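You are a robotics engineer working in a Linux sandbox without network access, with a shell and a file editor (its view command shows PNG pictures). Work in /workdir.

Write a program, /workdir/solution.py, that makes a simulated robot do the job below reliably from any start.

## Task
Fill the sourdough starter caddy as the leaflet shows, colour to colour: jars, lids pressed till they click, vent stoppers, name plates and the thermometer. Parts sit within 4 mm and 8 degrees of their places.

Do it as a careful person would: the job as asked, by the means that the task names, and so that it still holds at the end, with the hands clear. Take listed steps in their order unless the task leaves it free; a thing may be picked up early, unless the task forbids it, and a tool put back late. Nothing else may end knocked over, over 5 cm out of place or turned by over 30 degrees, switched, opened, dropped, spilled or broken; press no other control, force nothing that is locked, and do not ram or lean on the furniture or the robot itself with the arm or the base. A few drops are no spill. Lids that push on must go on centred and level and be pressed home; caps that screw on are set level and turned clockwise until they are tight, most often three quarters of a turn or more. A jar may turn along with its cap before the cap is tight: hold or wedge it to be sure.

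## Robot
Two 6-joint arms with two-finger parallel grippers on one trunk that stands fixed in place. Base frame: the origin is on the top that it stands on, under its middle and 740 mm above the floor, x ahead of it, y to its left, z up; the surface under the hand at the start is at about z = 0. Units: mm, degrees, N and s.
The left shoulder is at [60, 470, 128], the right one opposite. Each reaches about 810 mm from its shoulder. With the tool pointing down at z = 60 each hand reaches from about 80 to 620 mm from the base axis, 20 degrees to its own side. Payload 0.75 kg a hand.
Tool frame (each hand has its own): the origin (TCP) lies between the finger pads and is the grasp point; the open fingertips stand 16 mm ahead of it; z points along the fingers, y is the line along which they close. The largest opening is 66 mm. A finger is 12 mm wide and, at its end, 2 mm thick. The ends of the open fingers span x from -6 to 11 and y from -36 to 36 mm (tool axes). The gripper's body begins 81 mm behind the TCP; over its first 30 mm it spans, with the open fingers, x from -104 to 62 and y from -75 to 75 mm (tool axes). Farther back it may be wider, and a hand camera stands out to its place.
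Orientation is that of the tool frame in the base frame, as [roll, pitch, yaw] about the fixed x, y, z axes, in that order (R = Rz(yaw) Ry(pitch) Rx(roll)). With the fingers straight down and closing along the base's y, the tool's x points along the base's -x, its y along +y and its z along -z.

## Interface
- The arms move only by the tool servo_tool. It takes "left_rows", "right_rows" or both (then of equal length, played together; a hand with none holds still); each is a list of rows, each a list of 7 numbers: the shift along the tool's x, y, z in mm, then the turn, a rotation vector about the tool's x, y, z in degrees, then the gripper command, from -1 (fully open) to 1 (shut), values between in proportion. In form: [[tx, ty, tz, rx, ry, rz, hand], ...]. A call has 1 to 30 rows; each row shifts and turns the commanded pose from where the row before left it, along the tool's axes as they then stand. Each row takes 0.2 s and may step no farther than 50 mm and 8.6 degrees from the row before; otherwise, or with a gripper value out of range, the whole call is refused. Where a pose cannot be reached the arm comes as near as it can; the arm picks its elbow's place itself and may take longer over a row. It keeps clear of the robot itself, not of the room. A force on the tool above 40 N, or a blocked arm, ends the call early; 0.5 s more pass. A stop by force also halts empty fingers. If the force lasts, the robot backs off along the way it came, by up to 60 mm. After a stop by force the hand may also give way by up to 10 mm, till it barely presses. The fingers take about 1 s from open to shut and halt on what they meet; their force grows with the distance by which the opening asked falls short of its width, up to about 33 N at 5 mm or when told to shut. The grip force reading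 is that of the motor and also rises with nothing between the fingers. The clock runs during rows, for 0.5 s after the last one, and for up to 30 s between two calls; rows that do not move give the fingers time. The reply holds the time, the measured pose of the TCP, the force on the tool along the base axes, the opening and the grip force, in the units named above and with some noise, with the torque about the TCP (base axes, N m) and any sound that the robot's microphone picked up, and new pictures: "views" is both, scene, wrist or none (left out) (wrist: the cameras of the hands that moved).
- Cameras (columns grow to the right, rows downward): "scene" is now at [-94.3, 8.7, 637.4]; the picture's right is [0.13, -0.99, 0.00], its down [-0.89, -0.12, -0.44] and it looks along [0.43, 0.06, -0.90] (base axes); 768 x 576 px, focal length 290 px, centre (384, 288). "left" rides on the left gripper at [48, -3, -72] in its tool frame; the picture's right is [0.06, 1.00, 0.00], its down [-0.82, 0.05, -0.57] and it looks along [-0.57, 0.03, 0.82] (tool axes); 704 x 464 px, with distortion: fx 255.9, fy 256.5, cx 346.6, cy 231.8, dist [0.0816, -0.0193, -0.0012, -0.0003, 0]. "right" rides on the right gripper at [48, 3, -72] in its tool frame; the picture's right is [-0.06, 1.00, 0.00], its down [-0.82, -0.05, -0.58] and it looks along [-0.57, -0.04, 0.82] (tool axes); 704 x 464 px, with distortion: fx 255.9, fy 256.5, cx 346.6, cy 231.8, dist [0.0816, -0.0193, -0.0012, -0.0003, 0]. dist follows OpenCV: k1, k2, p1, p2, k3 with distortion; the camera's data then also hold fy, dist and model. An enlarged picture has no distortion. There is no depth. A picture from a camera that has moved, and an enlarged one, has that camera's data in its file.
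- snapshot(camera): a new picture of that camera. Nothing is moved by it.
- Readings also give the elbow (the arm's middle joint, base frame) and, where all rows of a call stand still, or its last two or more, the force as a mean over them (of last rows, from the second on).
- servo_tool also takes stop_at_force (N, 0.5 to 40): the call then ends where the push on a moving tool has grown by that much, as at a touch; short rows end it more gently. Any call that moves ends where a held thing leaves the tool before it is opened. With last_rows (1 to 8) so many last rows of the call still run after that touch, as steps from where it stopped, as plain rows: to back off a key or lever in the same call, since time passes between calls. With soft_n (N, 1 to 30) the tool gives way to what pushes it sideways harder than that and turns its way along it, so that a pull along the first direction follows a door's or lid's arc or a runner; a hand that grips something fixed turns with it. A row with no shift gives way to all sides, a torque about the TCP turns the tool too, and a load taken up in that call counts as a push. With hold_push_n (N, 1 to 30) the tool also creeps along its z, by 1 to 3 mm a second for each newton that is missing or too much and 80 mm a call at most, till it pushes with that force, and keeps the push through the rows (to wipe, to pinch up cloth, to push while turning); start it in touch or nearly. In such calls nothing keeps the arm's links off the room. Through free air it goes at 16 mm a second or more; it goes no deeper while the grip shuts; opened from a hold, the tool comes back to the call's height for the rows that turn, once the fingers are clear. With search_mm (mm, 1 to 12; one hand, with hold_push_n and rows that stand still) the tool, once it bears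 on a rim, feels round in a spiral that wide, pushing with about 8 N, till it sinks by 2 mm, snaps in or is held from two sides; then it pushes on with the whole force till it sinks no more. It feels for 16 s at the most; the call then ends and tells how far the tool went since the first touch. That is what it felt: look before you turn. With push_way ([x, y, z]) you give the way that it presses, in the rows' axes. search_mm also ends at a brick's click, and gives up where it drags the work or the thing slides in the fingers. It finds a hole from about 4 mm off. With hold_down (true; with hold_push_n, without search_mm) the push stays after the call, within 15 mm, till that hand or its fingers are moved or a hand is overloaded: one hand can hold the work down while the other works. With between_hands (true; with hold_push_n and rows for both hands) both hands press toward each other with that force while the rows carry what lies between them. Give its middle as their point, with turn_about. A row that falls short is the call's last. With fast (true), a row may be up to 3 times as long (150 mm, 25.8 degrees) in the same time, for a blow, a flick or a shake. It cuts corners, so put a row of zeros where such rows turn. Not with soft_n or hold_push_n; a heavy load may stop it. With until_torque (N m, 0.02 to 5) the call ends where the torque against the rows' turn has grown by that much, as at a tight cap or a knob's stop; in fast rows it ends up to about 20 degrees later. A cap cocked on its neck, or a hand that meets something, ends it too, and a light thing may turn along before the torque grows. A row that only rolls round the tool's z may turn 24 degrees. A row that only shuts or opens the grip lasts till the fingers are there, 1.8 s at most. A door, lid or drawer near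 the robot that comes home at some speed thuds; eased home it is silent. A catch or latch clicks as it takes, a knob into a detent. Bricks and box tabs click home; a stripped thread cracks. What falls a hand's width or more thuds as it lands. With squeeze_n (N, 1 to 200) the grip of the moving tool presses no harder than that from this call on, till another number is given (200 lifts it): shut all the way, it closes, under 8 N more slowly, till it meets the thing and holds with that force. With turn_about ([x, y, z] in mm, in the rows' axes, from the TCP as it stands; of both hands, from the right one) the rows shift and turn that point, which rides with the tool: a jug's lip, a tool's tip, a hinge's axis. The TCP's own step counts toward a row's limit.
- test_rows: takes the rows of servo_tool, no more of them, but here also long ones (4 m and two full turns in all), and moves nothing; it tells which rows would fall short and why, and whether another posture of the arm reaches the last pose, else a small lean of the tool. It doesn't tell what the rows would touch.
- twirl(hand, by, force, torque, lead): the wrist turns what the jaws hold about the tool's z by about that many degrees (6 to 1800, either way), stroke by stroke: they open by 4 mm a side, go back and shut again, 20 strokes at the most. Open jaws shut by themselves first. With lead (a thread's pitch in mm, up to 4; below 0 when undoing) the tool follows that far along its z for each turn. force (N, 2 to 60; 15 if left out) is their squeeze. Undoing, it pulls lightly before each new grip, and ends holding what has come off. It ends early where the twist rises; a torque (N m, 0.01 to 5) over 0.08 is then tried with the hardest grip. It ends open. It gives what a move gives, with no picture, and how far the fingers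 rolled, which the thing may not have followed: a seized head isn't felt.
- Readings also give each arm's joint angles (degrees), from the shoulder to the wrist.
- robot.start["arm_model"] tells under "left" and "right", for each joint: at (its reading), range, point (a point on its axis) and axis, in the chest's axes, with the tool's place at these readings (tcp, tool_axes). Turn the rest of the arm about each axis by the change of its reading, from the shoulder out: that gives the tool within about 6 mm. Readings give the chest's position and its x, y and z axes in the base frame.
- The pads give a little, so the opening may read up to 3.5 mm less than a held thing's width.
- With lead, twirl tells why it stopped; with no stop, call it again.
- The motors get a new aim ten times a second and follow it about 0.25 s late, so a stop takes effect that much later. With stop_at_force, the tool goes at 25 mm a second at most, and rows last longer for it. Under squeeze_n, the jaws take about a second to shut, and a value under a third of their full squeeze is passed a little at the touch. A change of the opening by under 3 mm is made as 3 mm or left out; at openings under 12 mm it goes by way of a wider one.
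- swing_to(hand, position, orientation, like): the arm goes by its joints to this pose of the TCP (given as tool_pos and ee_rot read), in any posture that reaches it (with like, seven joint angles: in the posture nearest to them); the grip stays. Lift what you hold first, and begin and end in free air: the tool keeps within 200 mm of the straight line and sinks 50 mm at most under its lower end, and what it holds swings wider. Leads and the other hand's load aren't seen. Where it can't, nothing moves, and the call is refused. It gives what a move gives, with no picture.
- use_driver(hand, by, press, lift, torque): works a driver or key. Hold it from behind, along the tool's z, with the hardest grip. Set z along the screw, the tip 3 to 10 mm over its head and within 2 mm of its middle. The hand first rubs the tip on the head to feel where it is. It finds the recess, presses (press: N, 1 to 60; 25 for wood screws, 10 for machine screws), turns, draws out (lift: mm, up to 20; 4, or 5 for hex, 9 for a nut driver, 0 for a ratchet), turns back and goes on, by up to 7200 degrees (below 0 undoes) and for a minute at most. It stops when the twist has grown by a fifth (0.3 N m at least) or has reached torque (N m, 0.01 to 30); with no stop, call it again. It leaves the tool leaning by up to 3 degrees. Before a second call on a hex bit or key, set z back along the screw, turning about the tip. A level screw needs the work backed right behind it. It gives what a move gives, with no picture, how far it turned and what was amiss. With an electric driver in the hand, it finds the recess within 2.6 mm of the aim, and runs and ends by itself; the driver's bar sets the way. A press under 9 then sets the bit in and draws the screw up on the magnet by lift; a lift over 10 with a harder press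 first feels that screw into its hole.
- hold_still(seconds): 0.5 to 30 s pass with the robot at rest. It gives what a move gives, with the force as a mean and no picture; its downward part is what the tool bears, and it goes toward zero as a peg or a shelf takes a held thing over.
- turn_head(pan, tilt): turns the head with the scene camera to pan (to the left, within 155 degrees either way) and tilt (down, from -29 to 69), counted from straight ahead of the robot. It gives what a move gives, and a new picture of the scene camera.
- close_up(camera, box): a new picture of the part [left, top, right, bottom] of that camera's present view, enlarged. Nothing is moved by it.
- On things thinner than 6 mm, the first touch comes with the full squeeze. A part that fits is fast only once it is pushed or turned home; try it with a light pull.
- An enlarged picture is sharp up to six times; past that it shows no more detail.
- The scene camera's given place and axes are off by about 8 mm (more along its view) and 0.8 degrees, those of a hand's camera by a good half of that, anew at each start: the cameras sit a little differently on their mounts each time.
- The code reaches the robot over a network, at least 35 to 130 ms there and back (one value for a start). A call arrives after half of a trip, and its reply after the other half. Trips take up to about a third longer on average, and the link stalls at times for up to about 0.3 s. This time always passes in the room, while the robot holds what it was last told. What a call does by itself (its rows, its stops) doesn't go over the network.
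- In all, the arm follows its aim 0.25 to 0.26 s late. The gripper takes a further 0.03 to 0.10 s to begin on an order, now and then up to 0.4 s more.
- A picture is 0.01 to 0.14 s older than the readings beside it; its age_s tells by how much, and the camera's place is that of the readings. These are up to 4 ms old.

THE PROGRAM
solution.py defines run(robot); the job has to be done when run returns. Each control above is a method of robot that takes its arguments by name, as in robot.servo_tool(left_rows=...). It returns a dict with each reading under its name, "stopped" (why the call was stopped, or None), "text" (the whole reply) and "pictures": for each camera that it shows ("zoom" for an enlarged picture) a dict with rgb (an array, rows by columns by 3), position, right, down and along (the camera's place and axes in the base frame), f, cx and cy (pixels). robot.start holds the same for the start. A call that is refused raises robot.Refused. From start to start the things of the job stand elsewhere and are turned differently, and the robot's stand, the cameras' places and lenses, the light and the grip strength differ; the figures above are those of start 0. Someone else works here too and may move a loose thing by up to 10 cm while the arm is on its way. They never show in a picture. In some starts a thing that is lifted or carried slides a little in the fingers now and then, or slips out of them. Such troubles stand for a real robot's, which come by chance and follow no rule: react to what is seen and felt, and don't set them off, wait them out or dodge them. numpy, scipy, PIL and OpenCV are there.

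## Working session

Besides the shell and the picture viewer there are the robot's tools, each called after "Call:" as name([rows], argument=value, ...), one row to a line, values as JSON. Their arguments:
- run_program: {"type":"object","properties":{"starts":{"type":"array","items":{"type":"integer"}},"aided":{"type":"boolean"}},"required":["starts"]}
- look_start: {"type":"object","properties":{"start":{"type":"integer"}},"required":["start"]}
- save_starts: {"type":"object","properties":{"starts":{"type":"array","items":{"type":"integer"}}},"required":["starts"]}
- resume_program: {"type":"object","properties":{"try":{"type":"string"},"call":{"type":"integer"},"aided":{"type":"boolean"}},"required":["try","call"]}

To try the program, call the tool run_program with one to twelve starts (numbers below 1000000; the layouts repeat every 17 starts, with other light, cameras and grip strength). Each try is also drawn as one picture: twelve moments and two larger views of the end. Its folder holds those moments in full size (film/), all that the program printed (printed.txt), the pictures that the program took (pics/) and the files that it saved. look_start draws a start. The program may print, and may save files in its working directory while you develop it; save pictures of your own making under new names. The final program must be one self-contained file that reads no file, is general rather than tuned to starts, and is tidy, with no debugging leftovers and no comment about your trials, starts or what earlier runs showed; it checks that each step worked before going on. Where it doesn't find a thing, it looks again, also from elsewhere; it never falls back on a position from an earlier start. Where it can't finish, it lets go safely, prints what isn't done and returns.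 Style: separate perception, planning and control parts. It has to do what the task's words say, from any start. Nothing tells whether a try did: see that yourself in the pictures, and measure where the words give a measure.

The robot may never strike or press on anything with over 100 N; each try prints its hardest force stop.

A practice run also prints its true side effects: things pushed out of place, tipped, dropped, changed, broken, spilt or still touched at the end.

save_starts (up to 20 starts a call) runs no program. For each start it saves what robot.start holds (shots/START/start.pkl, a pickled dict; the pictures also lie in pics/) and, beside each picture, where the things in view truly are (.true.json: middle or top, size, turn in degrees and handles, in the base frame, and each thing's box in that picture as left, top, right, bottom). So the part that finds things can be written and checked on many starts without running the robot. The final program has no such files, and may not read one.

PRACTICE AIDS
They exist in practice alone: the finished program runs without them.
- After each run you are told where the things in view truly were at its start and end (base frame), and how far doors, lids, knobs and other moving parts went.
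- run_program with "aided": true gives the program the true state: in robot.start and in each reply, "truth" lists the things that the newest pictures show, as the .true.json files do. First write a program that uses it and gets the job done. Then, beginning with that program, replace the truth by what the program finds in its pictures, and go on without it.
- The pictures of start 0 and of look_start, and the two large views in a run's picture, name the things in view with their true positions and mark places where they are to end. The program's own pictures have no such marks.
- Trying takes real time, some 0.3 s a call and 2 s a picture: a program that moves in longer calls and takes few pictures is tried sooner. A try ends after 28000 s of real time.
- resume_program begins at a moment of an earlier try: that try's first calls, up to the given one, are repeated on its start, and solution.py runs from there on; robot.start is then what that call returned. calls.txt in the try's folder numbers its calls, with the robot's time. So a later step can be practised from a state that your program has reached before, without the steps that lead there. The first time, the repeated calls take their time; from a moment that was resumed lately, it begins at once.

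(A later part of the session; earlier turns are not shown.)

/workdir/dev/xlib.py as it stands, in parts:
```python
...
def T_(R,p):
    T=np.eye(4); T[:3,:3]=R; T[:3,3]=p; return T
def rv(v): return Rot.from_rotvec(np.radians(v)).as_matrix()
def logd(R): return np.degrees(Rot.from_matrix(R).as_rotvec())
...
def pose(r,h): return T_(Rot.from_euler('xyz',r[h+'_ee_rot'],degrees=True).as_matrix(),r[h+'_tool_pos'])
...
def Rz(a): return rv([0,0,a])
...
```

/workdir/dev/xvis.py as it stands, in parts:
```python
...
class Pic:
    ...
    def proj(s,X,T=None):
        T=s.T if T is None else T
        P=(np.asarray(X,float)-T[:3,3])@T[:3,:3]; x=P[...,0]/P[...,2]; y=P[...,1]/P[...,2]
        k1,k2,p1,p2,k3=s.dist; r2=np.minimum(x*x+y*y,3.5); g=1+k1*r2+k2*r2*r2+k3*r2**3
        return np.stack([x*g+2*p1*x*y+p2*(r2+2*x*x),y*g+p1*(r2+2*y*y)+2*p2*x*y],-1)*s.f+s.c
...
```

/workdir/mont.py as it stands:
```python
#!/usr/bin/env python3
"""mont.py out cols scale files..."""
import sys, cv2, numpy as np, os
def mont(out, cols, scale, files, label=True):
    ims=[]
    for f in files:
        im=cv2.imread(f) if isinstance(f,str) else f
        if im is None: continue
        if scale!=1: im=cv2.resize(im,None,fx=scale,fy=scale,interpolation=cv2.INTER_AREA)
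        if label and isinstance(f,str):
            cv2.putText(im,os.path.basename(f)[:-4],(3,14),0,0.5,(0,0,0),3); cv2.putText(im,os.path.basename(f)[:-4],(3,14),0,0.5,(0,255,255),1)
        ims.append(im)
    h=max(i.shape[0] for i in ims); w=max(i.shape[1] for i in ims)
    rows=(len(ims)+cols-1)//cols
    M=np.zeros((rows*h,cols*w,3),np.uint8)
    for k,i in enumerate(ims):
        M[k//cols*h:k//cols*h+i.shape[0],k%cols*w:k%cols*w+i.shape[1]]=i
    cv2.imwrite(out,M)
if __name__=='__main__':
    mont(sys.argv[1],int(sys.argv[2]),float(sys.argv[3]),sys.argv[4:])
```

View /workdir/v/a.png

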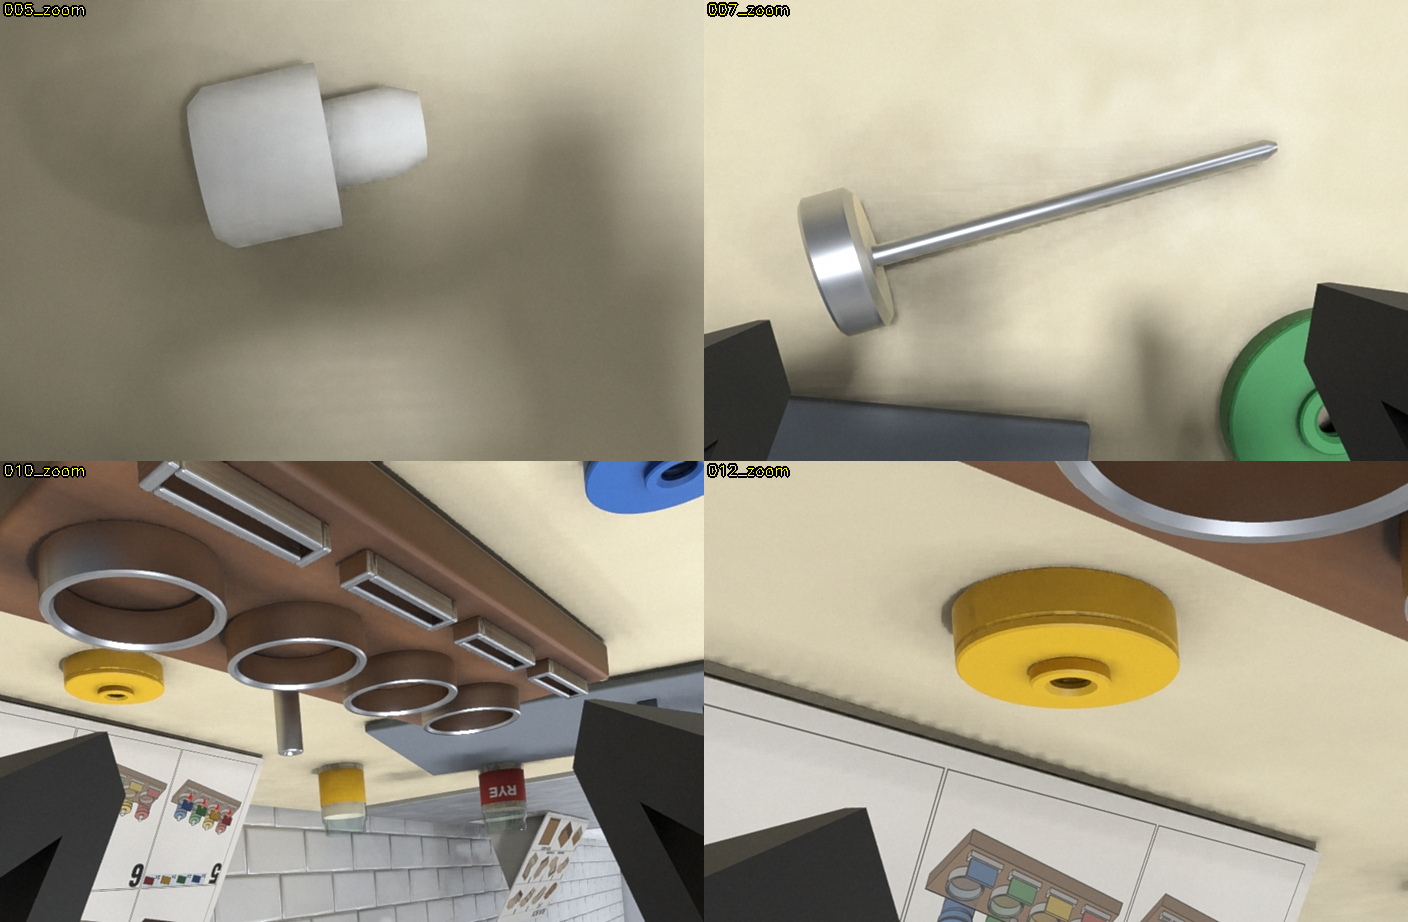

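View /workdir/v/b.png

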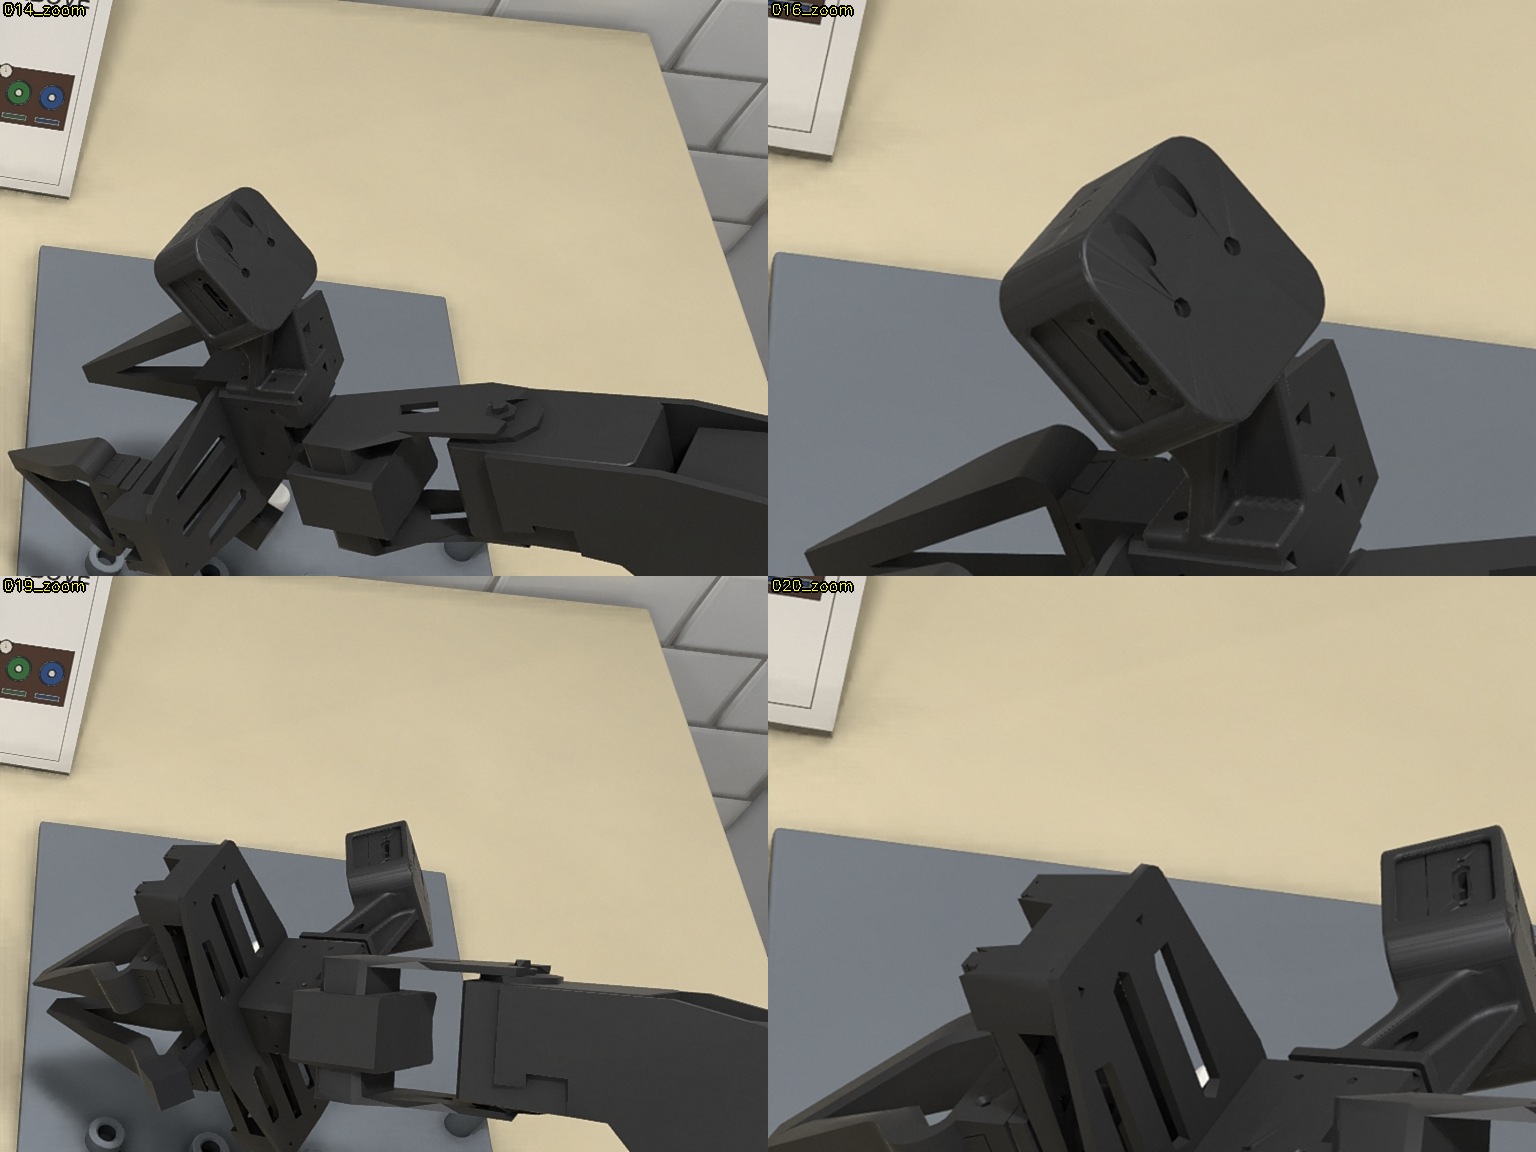

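View /workdir/v/c.png

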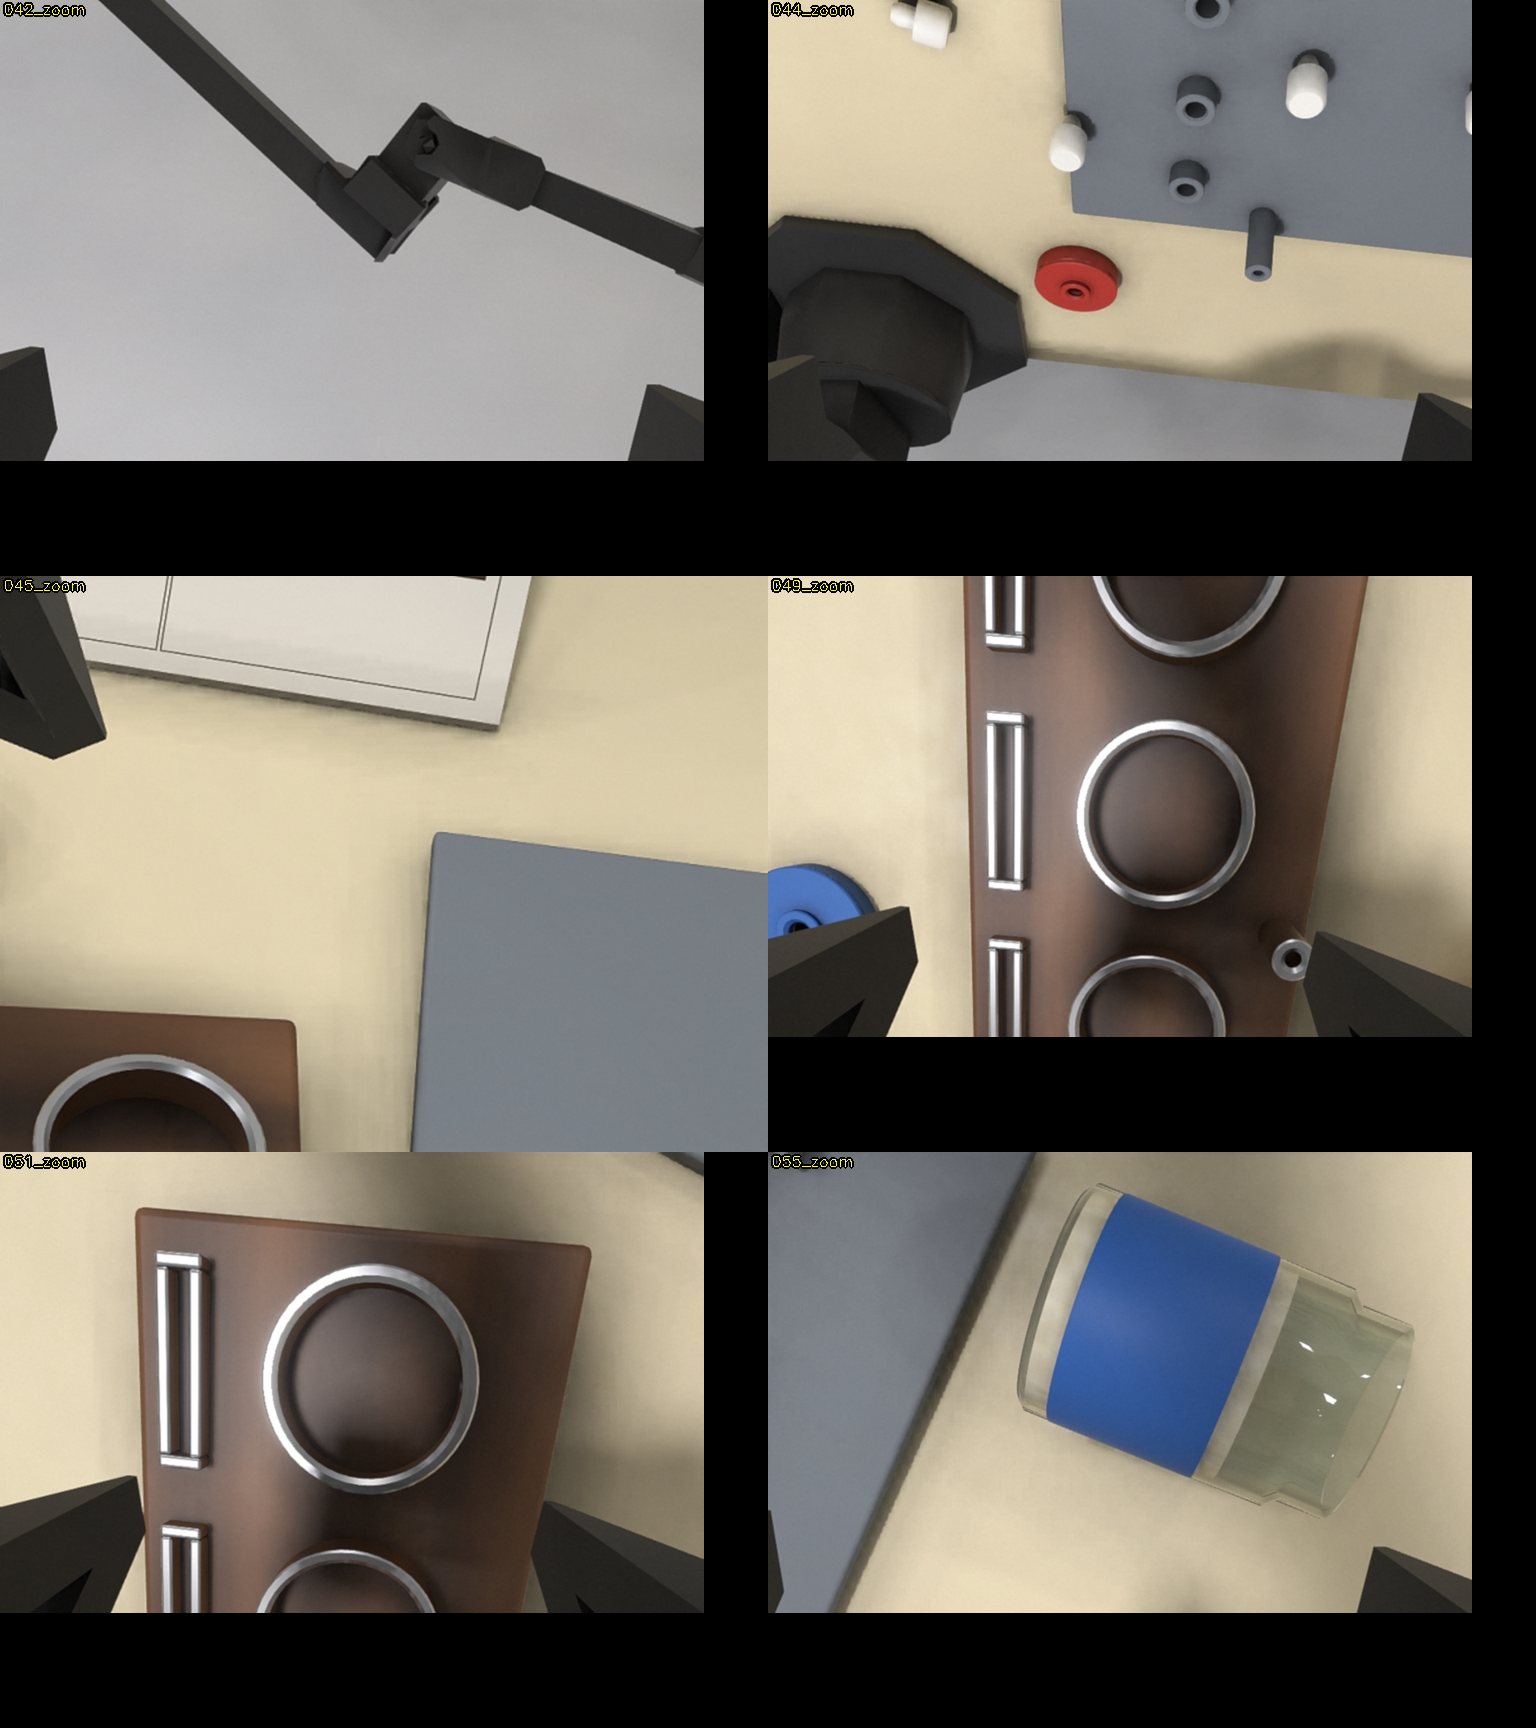

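```bash
cd /workdir/dev && python3 -c "
from xlib import *
L=pickle.load(open('../runs/006_start12/log.pkl','rb'))
for i in (9,11,15):
    r=L[i][2]; print([l for l in r['text'].split('\n') if not l.startswith(('left_','chest'))], r['stopped'], [k for k in r if not k.startswith(('left_','right_'))], len(L[i][1]['right_rows']))
"
```

```text
['clock: 13.0', 'right_tool_pos: [287.9, -74.1, 128.6]', 'right_ee_rot: [-178.5, 53.1, -118.8]', 'right_contact_force: [-4.1, -5.9, 2.8]', 'right_torque: [-0.12, -0.14, -0.14]', 'right_width: 66.0', 'right_finger_force: 0.0', 'right_joint angles: [60.4, -0.5, 0.0, 127.4, -89.1, 0.9, 88.6]', 'right_elbow: [88.0, -420.2, 429.0]', "right hand out of reach, approached as far as the arm can: row 3 (row 3: the arm can't take that pose from this posture; short by 32.0 mm and 1.0 degrees)", "right joints allow a turn about the tool's z of: [190.0, -280.0]", 'head pan, tilt: [11.4, 55.8]'] None ['stopped', 'text', 'clock', 'right hand out of reach, approached as far as the arm can', "right joints allow a turn about the tool's z of", 'chest position', 'chest axes', 'head pan, tilt', 'truth', 'pictures'] 6
['clock: 14.4', 'right_tool_pos: [282.5, -71.0, 129.0]', 'right_ee_rot: [-176.1, 53.1, -115.1]', 'right_contact_force: [3.2, 3.9, -1.4]', 'right_torque: [0.11, 0.15, 0.15]', 'right_width: 66.0', 'right_finger_force: 0.1', 'right_joint angles: [61.3, -0.5, 0.0, 127.3, -88.1, 1.1, 86.0]', 'right_elbow: [86.9, -419.8, 428.8]', "right hand out of reach, approached as far as the arm can: row 1 (row 1: the arm can't take that pose from this posture; short by 16.0 mm and 4.0 degrees)", "right joints allow a turn about the tool's z of: [130.0, -330.0]", 'head pan, tilt: [11.4, 55.8]'] None ['stopped', 'text', 'clock', 'right hand out of reach, approached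 as far as the arm can', "right joints allow a turn about the tool's z of", 'chest position', 'chest axes', 'head pan, tilt', 'truth', 'pictures'] 10
['clock: 19.2', 'right_tool_pos: [282.3, -71.7, 129.2]', 'right_ee_rot: [127.2, 2.6, 152.1]', 'right_contact_force: [1.3, 3.3, -0.2]', 'right_torque: [-0.11, -0.07, -0.07]', 'right_width: 16.8', 'right_finger_force: 0.0', 'right_joint angles: [61.2, -0.6, 0.0, 127.2, -53.4, 1.0, 140.7]', 'right_elbow: [86.9, -421.0, 429.0]', "right joints allow a turn about the tool's z of: [50.0, -360.0]", 'head pan, tilt: [11.4, 55.8]'] None ['stopped', 'text', 'clock', "right joints allow a turn about the tool's z of", 'chest position', 'chest axes', 'head pan, tilt', 'truth', 'pictures'] 13
```

```bash
cd /workdir/dev && cat > fitcaddy0.py <<'EOF'
from xvis import *
from scipy.optimize import least_squares
# rough hand-picked correspondences -> initial geometry
names=['pitch','ry','rz','sy','sz','sl','ty','W','bz']
def pts(g):
    pitch,ry,rz,sy,sz,sl,ty,W,bz=g; D={}
    for i in range(4):
        x=(i-1.5)*pitch; D['r%d'%i]=[x,ry,rz]; D['a%d'%i]=[x-sl,sy,sz]; D['b%d'%i]=[x+sl,sy,sz]
    D['t']=[0,ty,64]
    for n,(a,b) in dict(c0=(-1,1),c1=(1,1),c2=(1,-1),c3=(-1,-1)).items(): D[n]=[a*162,b*W,bz]; D[n+'b']=[a*162,b*W,0]
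    return D
obs={'../runs/003_start11/pics/006_zoom.png':dict(r0=(197,203),r1=(347,230),r2=(502,258),r3=(661,288),t=(444,143),a0=(107,290),b0=(219,312),a3=(582,382),b3=(701,405),c0=(160,126),c1=(753,232),c2=(720,447),c3=(78,322),c2b=(717,466),c3b=(84,343)),
'../runs/006_start12/pics/010_zoom.png':dict(r3=(133,150),r2=(297,202),r1=(400,235),r0=(471,257),t=(290,291),b3=(160,14),a3=(318,93),b2=(353,115),a2=(447,161),a0=(580,234),c3=(607,218),c3b=(607,182)),
'../runs/006_start12/pics/049_zoom.png':dict(r1=(398,238),t=(524,384),a1=(238,141),b1=(238,309),a2=(238,368),b0=(236,65)),
'../runs/006_start12/pics/051_zoom.png':dict(r0=(371,227),a0=(178,106),b0=(180,309),a1=(181,380),c0=(590,96),c3=(138,58))}
P={f:Pic(f) for f in obs}
C={f:T_(Rz(-90),[335,130,0]) if '003' in f else T_(Rz(-84),[330,126,0]) for f in obs}
def cams(x): return {f:np.linalg.inv(C[f])@P[f].T@T_(rv(x[9+6*i:12+6*i]),x[12+6*i:15+6*i]) for i,f in enumerate(obs)}
def res(x):
    D=pts(x[:9]); r=[]; Ts=cams(x)
    for f,o in obs.items():
        r.append((P[f].proj([D[k] for k in o],Ts[f])-np.array(list(o.values()))).ravel()/2)
    return np.r_[np.concatenate(r),x[9:]/6]
s=least_squares(res,np.r_[80,10,36,-50,30,29,55,66,18,np.zeros(24)])
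print(dict(zip(names,s.x[:9].round(1))),s.x[9:].reshape(-1,6),s.cost)
pickle.dump(cams(s.x),open('cams0.pkl','wb'))
EOF
python3 fitcaddy0.py; python3 -c "
import cv2,numpy as np
a=cv2.imread('../runs/006_start12/pics/010_zoom.png')[0:200,120:400]; b=cv2.imread('../runs/006_start12/pics/051_zoom.png')[40:240,120:400]
cv2.imwrite('../v/a.png',cv2.resize(np.hstack([a,b]),None,fx=2.6,fy=2.6,interpolation=cv2.INTER_CUBIC))"
```

```text
{'pitch': np.float64(80.2), 'ry': np.float64(7.4), 'rz': np.float64(36.7), 'sy': np.float64(-50.8), 'sz': np.float64(29.2), 'sl': np.float64(28.9), 'ty': np.float64(52.3), 'W': np.float64(65.7), 'bz': np.float64(20.1)} [[-0.74 -0.89  0.16 -4.55  4.83 -4.45]
 [-1.77 -2.29  1.53  4.65 -3.06  8.95]
 [ 0.22 -4.08 -2.32  5.68 -3.64 -4.39]
 [ 0.79 -2.9  -2.68  1.3   0.03 -2.17]] 22.05681296130802
```

View /workdir/v/a.png

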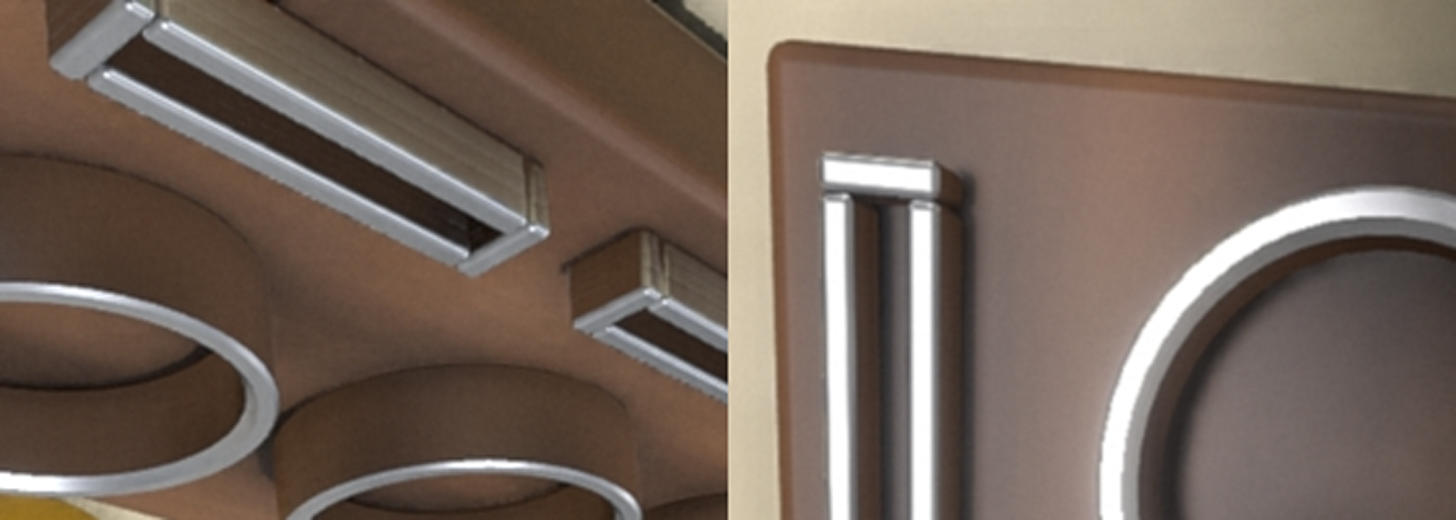

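```bash
cd /workdir/dev && cat > xfit.py <<'EOF'
from xvis import *
from scipy.optimize import least_squares
from scipy.ndimage import gaussian_filter1d
G0=dict(pitch=80,ry=8,rz=36,ro=31,ri=27,riz=34,sy=-50,sz=29,si=3.4,so=6.4,sl=27,slo=30.5,ty=52,tz=64,tr=7,L=162.5,W=66.5,bz=19.5)
def caddy_edges(g,cam):
    P=[];N=[];Tn=[];K=[]   # N points to the bright side
    def ring(c,r,sg,n,k):
        a=np.arange(n)*2*np.pi/n; u=np.c_[np.cos(a),np.sin(a),0*a]
        P.append(np.array(c)+r*u); N.append(sg*u); K.append([k]*n)
    def line(a,b,nn,n,k):
        t=((np.arange(n)+.5)/n)[:,None]; P.append(np.array(a)*(1-t)+np.array(b)*t); N.append(np.tile(nn,(n,1))); K.append([k]*n)
    for i in range(4):
        x=(i-1.5)*g['pitch']
        ring([x,g['ry'],g['rz']],g['ro'],-1,32,0); ring([x,g['ry'],g['riz']],g['ri'],1,32,0)
        for s in (1,-1):
            for w,sg in ((g['si'],1),(g['so'],-1)):
                line([x-25,g['sy']+s*w,g['sz']],[x+25,g['sy']+s*w,g['sz']],[0,s*sg,0],6,1)
            line([x+s*g['slo'],g['sy']-5,g['sz']],[x+s*g['slo'],g['sy']+5,g['sz']],[-s,0,0],3,1)
            line([x+s*g['sl'],g['sy']-2,g['sz']],[x+s*g['sl'],g['sy']+2,g['sz']],[s,0,0],2,1)
    ring([0,g['ty'],g['tz']],g['tr'],-1,12,3)
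    L,W=g['L'],g['W']
    for s in (1,-1):
        z=0.5 if cam[1]*s>67 else g['bz']; line([-158,s*W,z],[158,s*W,z],[0,s,0],30,2 if z>1 else 4)
        z=0.5 if cam[0]*s>163 else g['bz']; line([s*L,-62,z],[s*L,62,z],[s,0,0],14,2 if z>1 else 4)
    P=np.vstack(P);N=np.vstack(N).astype(float); return P,N,np.cross([0,0,1],N),np.concatenate(K)
def samp(im,uv): 
    sh=uv.shape[:-1]; m=uv.reshape(-1,sh[-1],2).astype(np.float32)
    return cv2.remap(im,m,None,cv2.INTER_LINEAR,borderMode=cv2.BORDER_CONSTANT).reshape(sh+im.shape[2:])
def normals(p,T,P,N,Tn):
    uv=p.proj(P,T); t=p.proj(P+0.1*Tn,T)-uv; n=np.c_[t[:,1],-t[:,0]]; n/=np.linalg.norm(n,axis=1)[:,None]+1e-12
    n*=np.sign(((p.proj(P+0.1*N,T)-uv)*n).sum(1))[:,None]; return uv,n
def prep(p,mask=None):
    im=p.bgr.astype(np.float32); p.F=cv2.GaussianBlur((im[...,0]+im[...,1])/2,(0,0),0.6)
    p.ok=np.ones(im.shape[:2],np.float32) if mask is None else mask.astype(np.float32)
    p.ok[:3]=0;p.ok[-3:]=0;p.ok[:,:3]=0;p.ok[:,-3:]=0
def find(p,T,E,rng):
    P,N,Tn,K=E; uv,n=normals(p,T,P,N,Tn); s=np.arange(-rng-1,rng+1.1,0.5)
    Q=uv[:,None]+s[None,:,None]*n[:,None]; ok=samp(p.ok,Q)>0.99
    d=(samp(p.F,Q+0.5*n[:,None])-samp(p.F,Q-0.5*n[:,None]))*ok
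    pk=(d[:,1:-1]>=d[:,:-2])&(d[:,1:-1]>d[:,2:])&ok[:,:-2]&ok[:,2:]
    sc=np.minimum(d[:,1:-1],15+0.2*d[:,1:-1])*pk*np.exp(-0.5*(s[1:-1]/rng)**2); j=sc.argmax(1)+1; i=np.arange(len(j))
    a,b,c=d[i,j-1],d[i,j],d[i,j+1]; off=s[j]+0.5*np.clip(0.5*(a-c)/(a-2*b+c-1e-6),-1,1)
    good=(sc.max(1)>4)&(((P-T[:3,3])@T[:3,2])>30)
    return uv+off[:,None]*n,n,good
def fit(p,T,g=G0,rngs=(10,6,4,3,2,2)):
    E=caddy_edges(g,T[:3,3]); P=E[0]
    for rng in rngs:
        m,n,good=find(p,T,E,rng); wk=np.where(E[3]==4,0.05,1)*good
        for it in range(4):
            r=((p.proj(P,T)-m)*n).sum(1)
            J=np.array([(((p.proj(P,T@T_(rv(e[:3]),e[3:]))-m)*n).sum(1)-r)/1e-3 for e in np.eye(6)*1e-3]).T
            w=wk/(1+(r/(rng/3))**2)**2
            H=J.T@(J*w[:,None])+np.eye(6)*0.02; x=-np.linalg.solve(H,J.T@(w*r)); T=T@T_(rv(x[:3]),x[3:])
    return T,w.sum(),H
def coarse(p,T,pivot,k=4):
    P,N,Tn,K=caddy_edges(G0,T[:3,3])
    F=np.log(p.F+10); ridge=np.clip(cv2.GaussianBlur(F,(0,0),2.5)-cv2.GaussianBlur(F,(0,0),8),-.2,.2)*p.ok
    im=p.bgr.astype(np.float32); wood=cv2.GaussianBlur((((im[...,2]-im[...,1])/(im[...,2]+im[...,1]+10))>0.06).astype(np.float32),(0,0),8)
    ridge*=np.minimum(wood*3,1)
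    P=P[K<2][::2]; P=P[((P-T[:3,3])@T[:3,2])>40]
    a=np.arange(-7.5,7.6,1.25); W=np.array(np.meshgrid(a,a,a)).reshape(3,-1).T
    R=Rot.from_rotvec(np.radians(W)).as_matrix(); out=[]
    for dz in (-7,0,7):
        X=np.einsum('kji,nj->kni',R,P-[0,0,dz]-pivot)+pivot
        sc=samp(ridge,p.proj(X,T)).sum(1)
        for i in np.argsort(-sc)[:k]: out.append(T_(R[i],pivot-R[i]@pivot+[0,0,dz])@T)
    return out
def joint(ps,Ts,g,free):
    obs=[find(p,T,caddy_edges(g,T[:3,3]),2.5 if p.f[0]<400 else 4) for p,T in zip(ps,Ts)]; nf=len(free)
    def unpack(x): return {**g,**dict(zip(free,x[:nf]))},[T@T_(rv(y[:3]),y[3:]) for T,y in zip(Ts,x[nf:].reshape(-1,6))]
    def res(x):
        gg,TT=unpack(x); r=[]
        for p,T,T0,(m,n,good) in zip(ps,TT,Ts,obs):
            E=caddy_edges(gg,T0[:3,3]); r.append((((p.proj(E[0],T)-m)*n).sum(1))[good&(E[3]!=4)])
        return np.concatenate(r)
    s=least_squares(res,np.r_[[g[k] for k in free],np.zeros(6*len(ps))],loss='cauchy',f_scale=0.5,max_nfev=12)
    print('med',np.median(abs(s.fun)),len(s.fun)); return unpack(s.x)
EOF
cat > a1.py <<'EOF'
from xfit import *
cams=pickle.load(open('cams0.pkl','rb'))
ps=[Pic(f) for f in cams]; Ts=list(cams.values())
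for p in ps: prep(p)
g=dict(G0)
for it in range(3):
    Ts=[fit(p,T,g,(8,5,4))[0] for p,T in zip(ps,Ts)]
    g,Ts=joint(ps,Ts,g,[k for k in g if k!='pitch']); print({k:round(float(v),2) for k,v in g.items()})
pickle.dump((g,dict(zip(cams,Ts))),open('cams1.pkl','wb'))
EOF
time python3 a1.py
```

```text
Traceback (most recent call last):
  File "/workdir/dev/a1.py", line 8, in <module>
    g,Ts=joint(ps,Ts,g,[k for k in g if k!='pitch']); print({k:round(float(v),2) for k,v in g.items()})
         ~~~~~^^^^^^^^^^^^^^^^^^^^^^^^^^^^^^^^^^^^^^
  File "/workdir/dev/xfit.py", line 76, in joint
    s=least_squares(res,np.r_[[g[k] for k in free],np.zeros(6*len(ps))],loss='cauchy',f_scale=0.5,max_nfev=12)
ValueError: could not broadcast input array from shape (1121,) into shape (1267,)

real	0m0.701s
user	0m0.939s
sys	0m0.060s
```

```bash
cd /workdir/dev && sed -i "s/2 if z>1 else 4/4 if z==0.5 else 2/g" xfit.py && sed -i "s/if k!='pitch'\]/if k not in ('pitch','tz')]/" a1.py && time python3 a1.py
```

```text
med 0.2718194876727919 1267
{'pitch': 80.0, 'ry': 8.18, 'rz': 36.77, 'ro': 30.94, 'ri': 26.65, 'riz': 35.69, 'sy': -49.66, 'sz': 29.8, 'si': 3.19, 'so': 6.53, 'sl': 26.86, 'slo': 30.34, 'ty': 52.69, 'tz': 64.0, 'tr': 6.85, 'L': 162.61, 'W': 66.52, 'bz': 20.15}
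med 0.2682354683455702 1274
{'pitch': 80.0, 'ry': 8.14, 'rz': 38.31, 'ro': 30.96, 'ri': 26.59, 'riz': 37.4, 'sy': -49.7, 'sz': 31.26, 'si': 3.22, 'so': 6.52, 'sl': 26.83, 'slo': 30.37, 'ty': 53.89, 'tz': 64.0, 'tr': 6.95, 'L': 162.55, 'W': 66.41, 'bz': 21.91}
med 0.2679250497512779 1283
{'pitch': 80.0, 'ry': 8.16, 'rz': 40.13, 'ro': 30.96, 'ri': 26.59, 'riz': 39.23, 'sy': -49.7, 'sz': 33.06, 'si': 3.22, 'so': 6.53, 'sl': 26.83, 'slo': 30.36, 'ty': 55.23, 'tz': 64.0, 'tr': 7.06, 'L': 162.54, 'W': 66.42, 'bz': 23.76}
real	0m4.417s
user	0m7.657s
sys	0m0.052s
```

```bash
cd /workdir/dev && cat > a2.py <<'EOF'
from xfit import *
import xfit
G0.update(ri=26.6,riz=35,si=3.2,so=6.5,sl=26.8,slo=30.4,sz=29,bz=19.6)
out={}
for run in sorted(glob.glob('../runs/005_*')):
    L=pickle.load(open(run+'/log.pkl','rb')); t=L[0][2]['truth'][0]; C=T_(Rz(t['yaw']),[*t['centre'][:2],0])
    for h in ('left','right'):
        ps=[Pic(f) for f in sorted(glob.glob(run+f'/pics/*{h}.png'))]; rs=[l[2] for l in L if h in l[2]['pictures']]
        mx=np.max([p.bgr.max(2) for p in ps],0); mask=cv2.erode((mx>120).astype(np.uint8),np.ones((7,7)))
        rec=[]
        for p,r in list(zip(ps,rs))[1:]:
            prep(p,mask); T0=np.linalg.inv(C)@p.T; M=np.linalg.inv(C)@pose(r,h)
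            best=max((fit(p,T,G0,(6,4,3,2)) for T in coarse(p,T0,M[:3,3],2)),key=lambda a:a[1])
            best=fit(p,best[0],G0,(3,2,2))
            E=best[0]@np.linalg.inv(T0)@M
            rec.append(dict(file=p.file,T=best[0],n=best[1],H=best[2],C=C,M=pose(r,h),X=np.linalg.inv(pose(r,h))@p.T,q=ik(h,pose(r,h)),mask=mask if not rec else None))
            Ew=C@E; Mw=pose(r,h); D=np.linalg.inv(Mw)@Ew
            if '_start8' in run: print(h[0],'n%3d'%best[1],ik(h,Mw).round(0),'W',(Ew[:3,3]-Mw[:3,3]).round(1),logd(Ew[:3,:3]@Mw[:3,:3].T).round(1),'T',D[:3,3].round(1),logd(D[:3,:3]).round(1))
        out[run,h]=rec
pickle.dump(out,open('poses.pkl','wb'))
EOF
time python3 a2.py
```

```text
l n104 [-37. -14. 101.  -0.  93. -37.] W [-2.7  0.9  5.6] [ 0.5 -2.   6.2] T [ 2.7  0.9 -5.6] [-0.4 -2.  -6.2]
l n269 [-38. -14. 101.  -0.  93.  52.] W [8.1 3.5 3.6] [-0.3 -1.6  6.2] T [ 3.4  8.1 -3.6] [-1.7 -0.3 -6.2]
l n249 [-64. -14. 109.   0.  84.  26.] W [5.1 1.6 6. ] [-1.2 -1.6  6. ] T [ 1.5  5.2 -5.9] [-1.7 -1.2 -6. ]
l n122 [-37.  13.  77.  -0.  89.  53.] W [5.1 2.4 3.1] [-0.2 -2.   6.2] T [ 2.3  5.1 -3.1] [-2.  -0.2 -6.2]
l n328 [-57.  13.  80.  -0.  88.  32.] W [3.8 1.1 5. ] [-0.8 -2.1  6. ] T [ 1.1  3.8 -5. ] [-2.  -0.9 -6.1]
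l n314 [-58.  13.  90.   0.  76.  32.] W [3.1 0.7 5.2] [-0.9 -2.   5.8] T [ 0.6  3.1 -5.2] [-2.  -0.8 -5.8]
l n165 [-58.  14.  90.   0.  76. -13.] W [-2.   1.6  4.7] [-0.8 -2.2  5.8] T [ 2.5 -0.2 -4.7] [-1.  -2.1 -5.8]
l n186 [-58.  14.  90.   0.  76. -57.] W [-5.9 -1.1  4.9] [-0.4 -1.9  5.8] T [ 5.8 -1.2 -5. ] [ 0.4 -2.  -5.8]
l n114 [ -58.   14.   90.    0.   76. -117.] W [-6.1 -7.1  4.7] [-0.6 -1.7  5.8] T [ 9.3  1.7 -4.7] [ 1.7 -0.4 -5.8]
l n219 [-62.  28.  69.   0.  83. -63.] W [-6.8 -1.5  4.8] [-0.6 -2.   5.9] T [ 6.8 -1.4 -4.9] [ 0.6 -2.  -5.9]
l n249 [-66.  51.  28.   0. 101. -66.] W [-8.  -1.1  4.9] [-0.9 -1.9  6.3] T [ 8.  -1.1 -4.9] [ 0.9 -1.9 -6.3]
l n168 [-66.  51.  27.   0. 102.  23.] W [0.8 0.3 5.5] [-1.2 -2.   6.4] T [ 0.3  0.8 -5.5] [-1.9 -1.2 -6.4]
l n207 [-66.  51.  27.   0. 102.  83.] W [ 3.7 -5.5  5.4] [-1.5 -1.7  6.3] T [ 0.4  6.6 -5.4] [-2.2  0.8 -6.3]
l n225 [-65.  47.  21.   0. 114.  -5.] W [-2.1  1.1  5.6] [-0.8 -2.2  6.6] T [ 2.2 -1.3 -5.5] [-1.3 -1.8 -6.7]
l n169 [-65.  20.  83.   3.  54.  -7.] W [-4.   3.   5.1] [-2.3  0.4  5.4] T [ 2.2 -1.9 -6.6] [-0.8 -1.8 -5.5]
l n 24 [-72.  31.  71.  15.  35. -20.] W [-9.7  3.5  2.1] [-3.5  1.7  3.6] T [ 4.2 -6.6 -7. ] [-0.3 -2.1 -4.8]
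l n164 [-72.  28.  71.  24.  88. -14.] W [-5.1 -1.6  6.6] [-3.6 -3.5  4.6] T [ 1.2 -1.9 -8.2] [-1.2 -2.4 -6.3]
l n288 [-51.  26.  72. -25.  86.  11.] W [2.3 3.9 0.7] [ 2.1 -0.6  6. ] T [ 2.2  3.2 -2.3] [-1.6 -1.1 -6.1]
l n109 [-52.  19.  84.   3. 102.   8.] W [ 2.1 -1.1  3.4] [ 1.  -5.1  5. ] T [-0.3  1.2 -4. ] [-2.2 -1.7 -6.6]
l n170 [-57.  16.  89.  -0.  76. -57.] W [-5.8 -1.5  4.8] [-0.3 -2.2  5.8] T [ 5.9 -1.4 -4.7] [ 0.3 -2.1 -5.8]
r n146 [ 36. -16. 102.   0.  94.  36.] W [  2.9  -5.4 -11.6] [-0.8  0.8 -0.2] T [-2.9 -5.5 11.6] [0.8 0.8 0.3]
r n374 [ 35. -16. 102.   1.  93. -55.] W [  2.    0.3 -11.8] [ 0.1  0.9 -0.2] T [-0.1 -2.  11.8] [-0.9 -0.1  0.2]
r n312 [ 62. -16. 112.  -0.  84. -28.] W [  4.7  -1.4 -11.6] [-0.4  0.6 -0.2] T [ 1.5 -4.6 11.7] [-0.6  0.4  0.2]
r n231 [ 35.  12.  79.   0.  88. -55.] W [  4.1  -0.6 -11.6] [-0.1  1.3 -0.2] T [ 0.7 -4.1 11.6] [-1.3  0.1  0.2]
r n337 [ 56.  11.  82.  -0.  88. -34.] W [  4.7  -1.9 -10.2] [-0.5  0.8 -0.3] T [ 1.7 -4.8 10.2] [-0.8  0.5  0.3]
r n320 [ 56.  11.  92.  -0.  75. -34.] W [  4.5  -1.7 -10.2] [-0.5  0.7 -0.4] T [ 1.8 -4.5 10.2] [-0.7  0.5  0.4]
r n166 [56. 12. 93. -0. 75. 11.] W [  5.7  -4.1 -10.4] [-0.9  0.2 -0.4] T [-1.  -6.9 10.4] [0.5 0.8 0.4]
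r n161 [57. 12. 93. -0. 75. 56.] W [  5.4  -6.5 -10.3] [-1.4  0.4 -0.4] T [-5.3 -6.6 10.3] [1.4 0.4 0.4]
r n105 [ 57.  12.  93.  -0.  75. 116.] W [ 2.5 -8.3 -9.9] [-1.6  1.2 -0.5] T [-8.5 -2.1  9.9] [ 1.9 -0.8  0.5]
r n208 [62. 25. 73. -0. 82. 62.] W [ 6.4 -7.1 -9.7] [-1.4  0.6 -0.4] T [-6.3 -7.1  9.8] [1.4 0.6 0.4]
r n229 [66. 45. 39. -0. 96. 66.] W [ 7.8 -7.6 -9.5] [-1.4  0.6 -0.2] T [-7.7 -7.7  9.5] [1.4 0.6 0.2]
r n176 [ 66.  45.  38.  -0.  96. -24.] W [ 6.4 -2.1 -9.4] [-0.6  0.5 -0.3] T [ 2.1 -6.3  9.4] [-0.5  0.6  0.3]
r n214 [ 66.  45.  38.  -0.  96. -84.] W [ 3.  -2.2 -9.8] [-0.4  1.2 -0.2] T [3.6 0.4 9.8] [-0.9 -0.8  0.2]
r n201 [ 64.  40.  34.  -0. 108.   4.] W [ 6.2 -4.  -9.7] [-0.8  0.  -0.2] T [ 0.1 -7.3  9.8] [0.4 0.7 0.2]
r n158 [65. 17. 87. -3. 53.  6.] W [ 8.9 -1.3 -9.7] [-0.8  0.2 -0.6] T [ 0.8 -8.2 10.3] [0.5 0.8 0.5]
r n 19 [ 71.  28.  76. -16.  33.  21.] W [11.7  3.5 -7.6] [-2.7 -0.1 -1.9] T [-0.9 -8.3 11.7] [2.4 2.3 0.3]
r n187 [ 71.  25.  75. -25.  86.  14.] W [10.3 -5.9 -8.7] [-0.9 -0.1 -0.8] T [-0.1 -7.  12.9] [0.5 1.  0.4]
r n274 [ 50.  23.  76.  24.  85. -13.] W [ 3.  -0.6 -8.9] [-0.5  0.5  0.1] T [-0.8 -6.4  6.9] [-0.2  0.7  0.2]
r n121 [ 51.  17.  87.  -3. 101.  -9.] W [ 2.8 -5.2 -8.6] [-0.8  0.5 -0.3] T [-0.8 -5.1  9.1] [-0.1  0.9  0.3]
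r n146 [56. 14. 92. -0. 75. 56.] W [  5.7  -6.9 -10.1] [-1.4  0.6 -0.4] T [-5.7 -6.8 10.1] [1.4 0.6 0.4]
real	0m32.544s
user	0m31.198s
sys	0m1.959s
```

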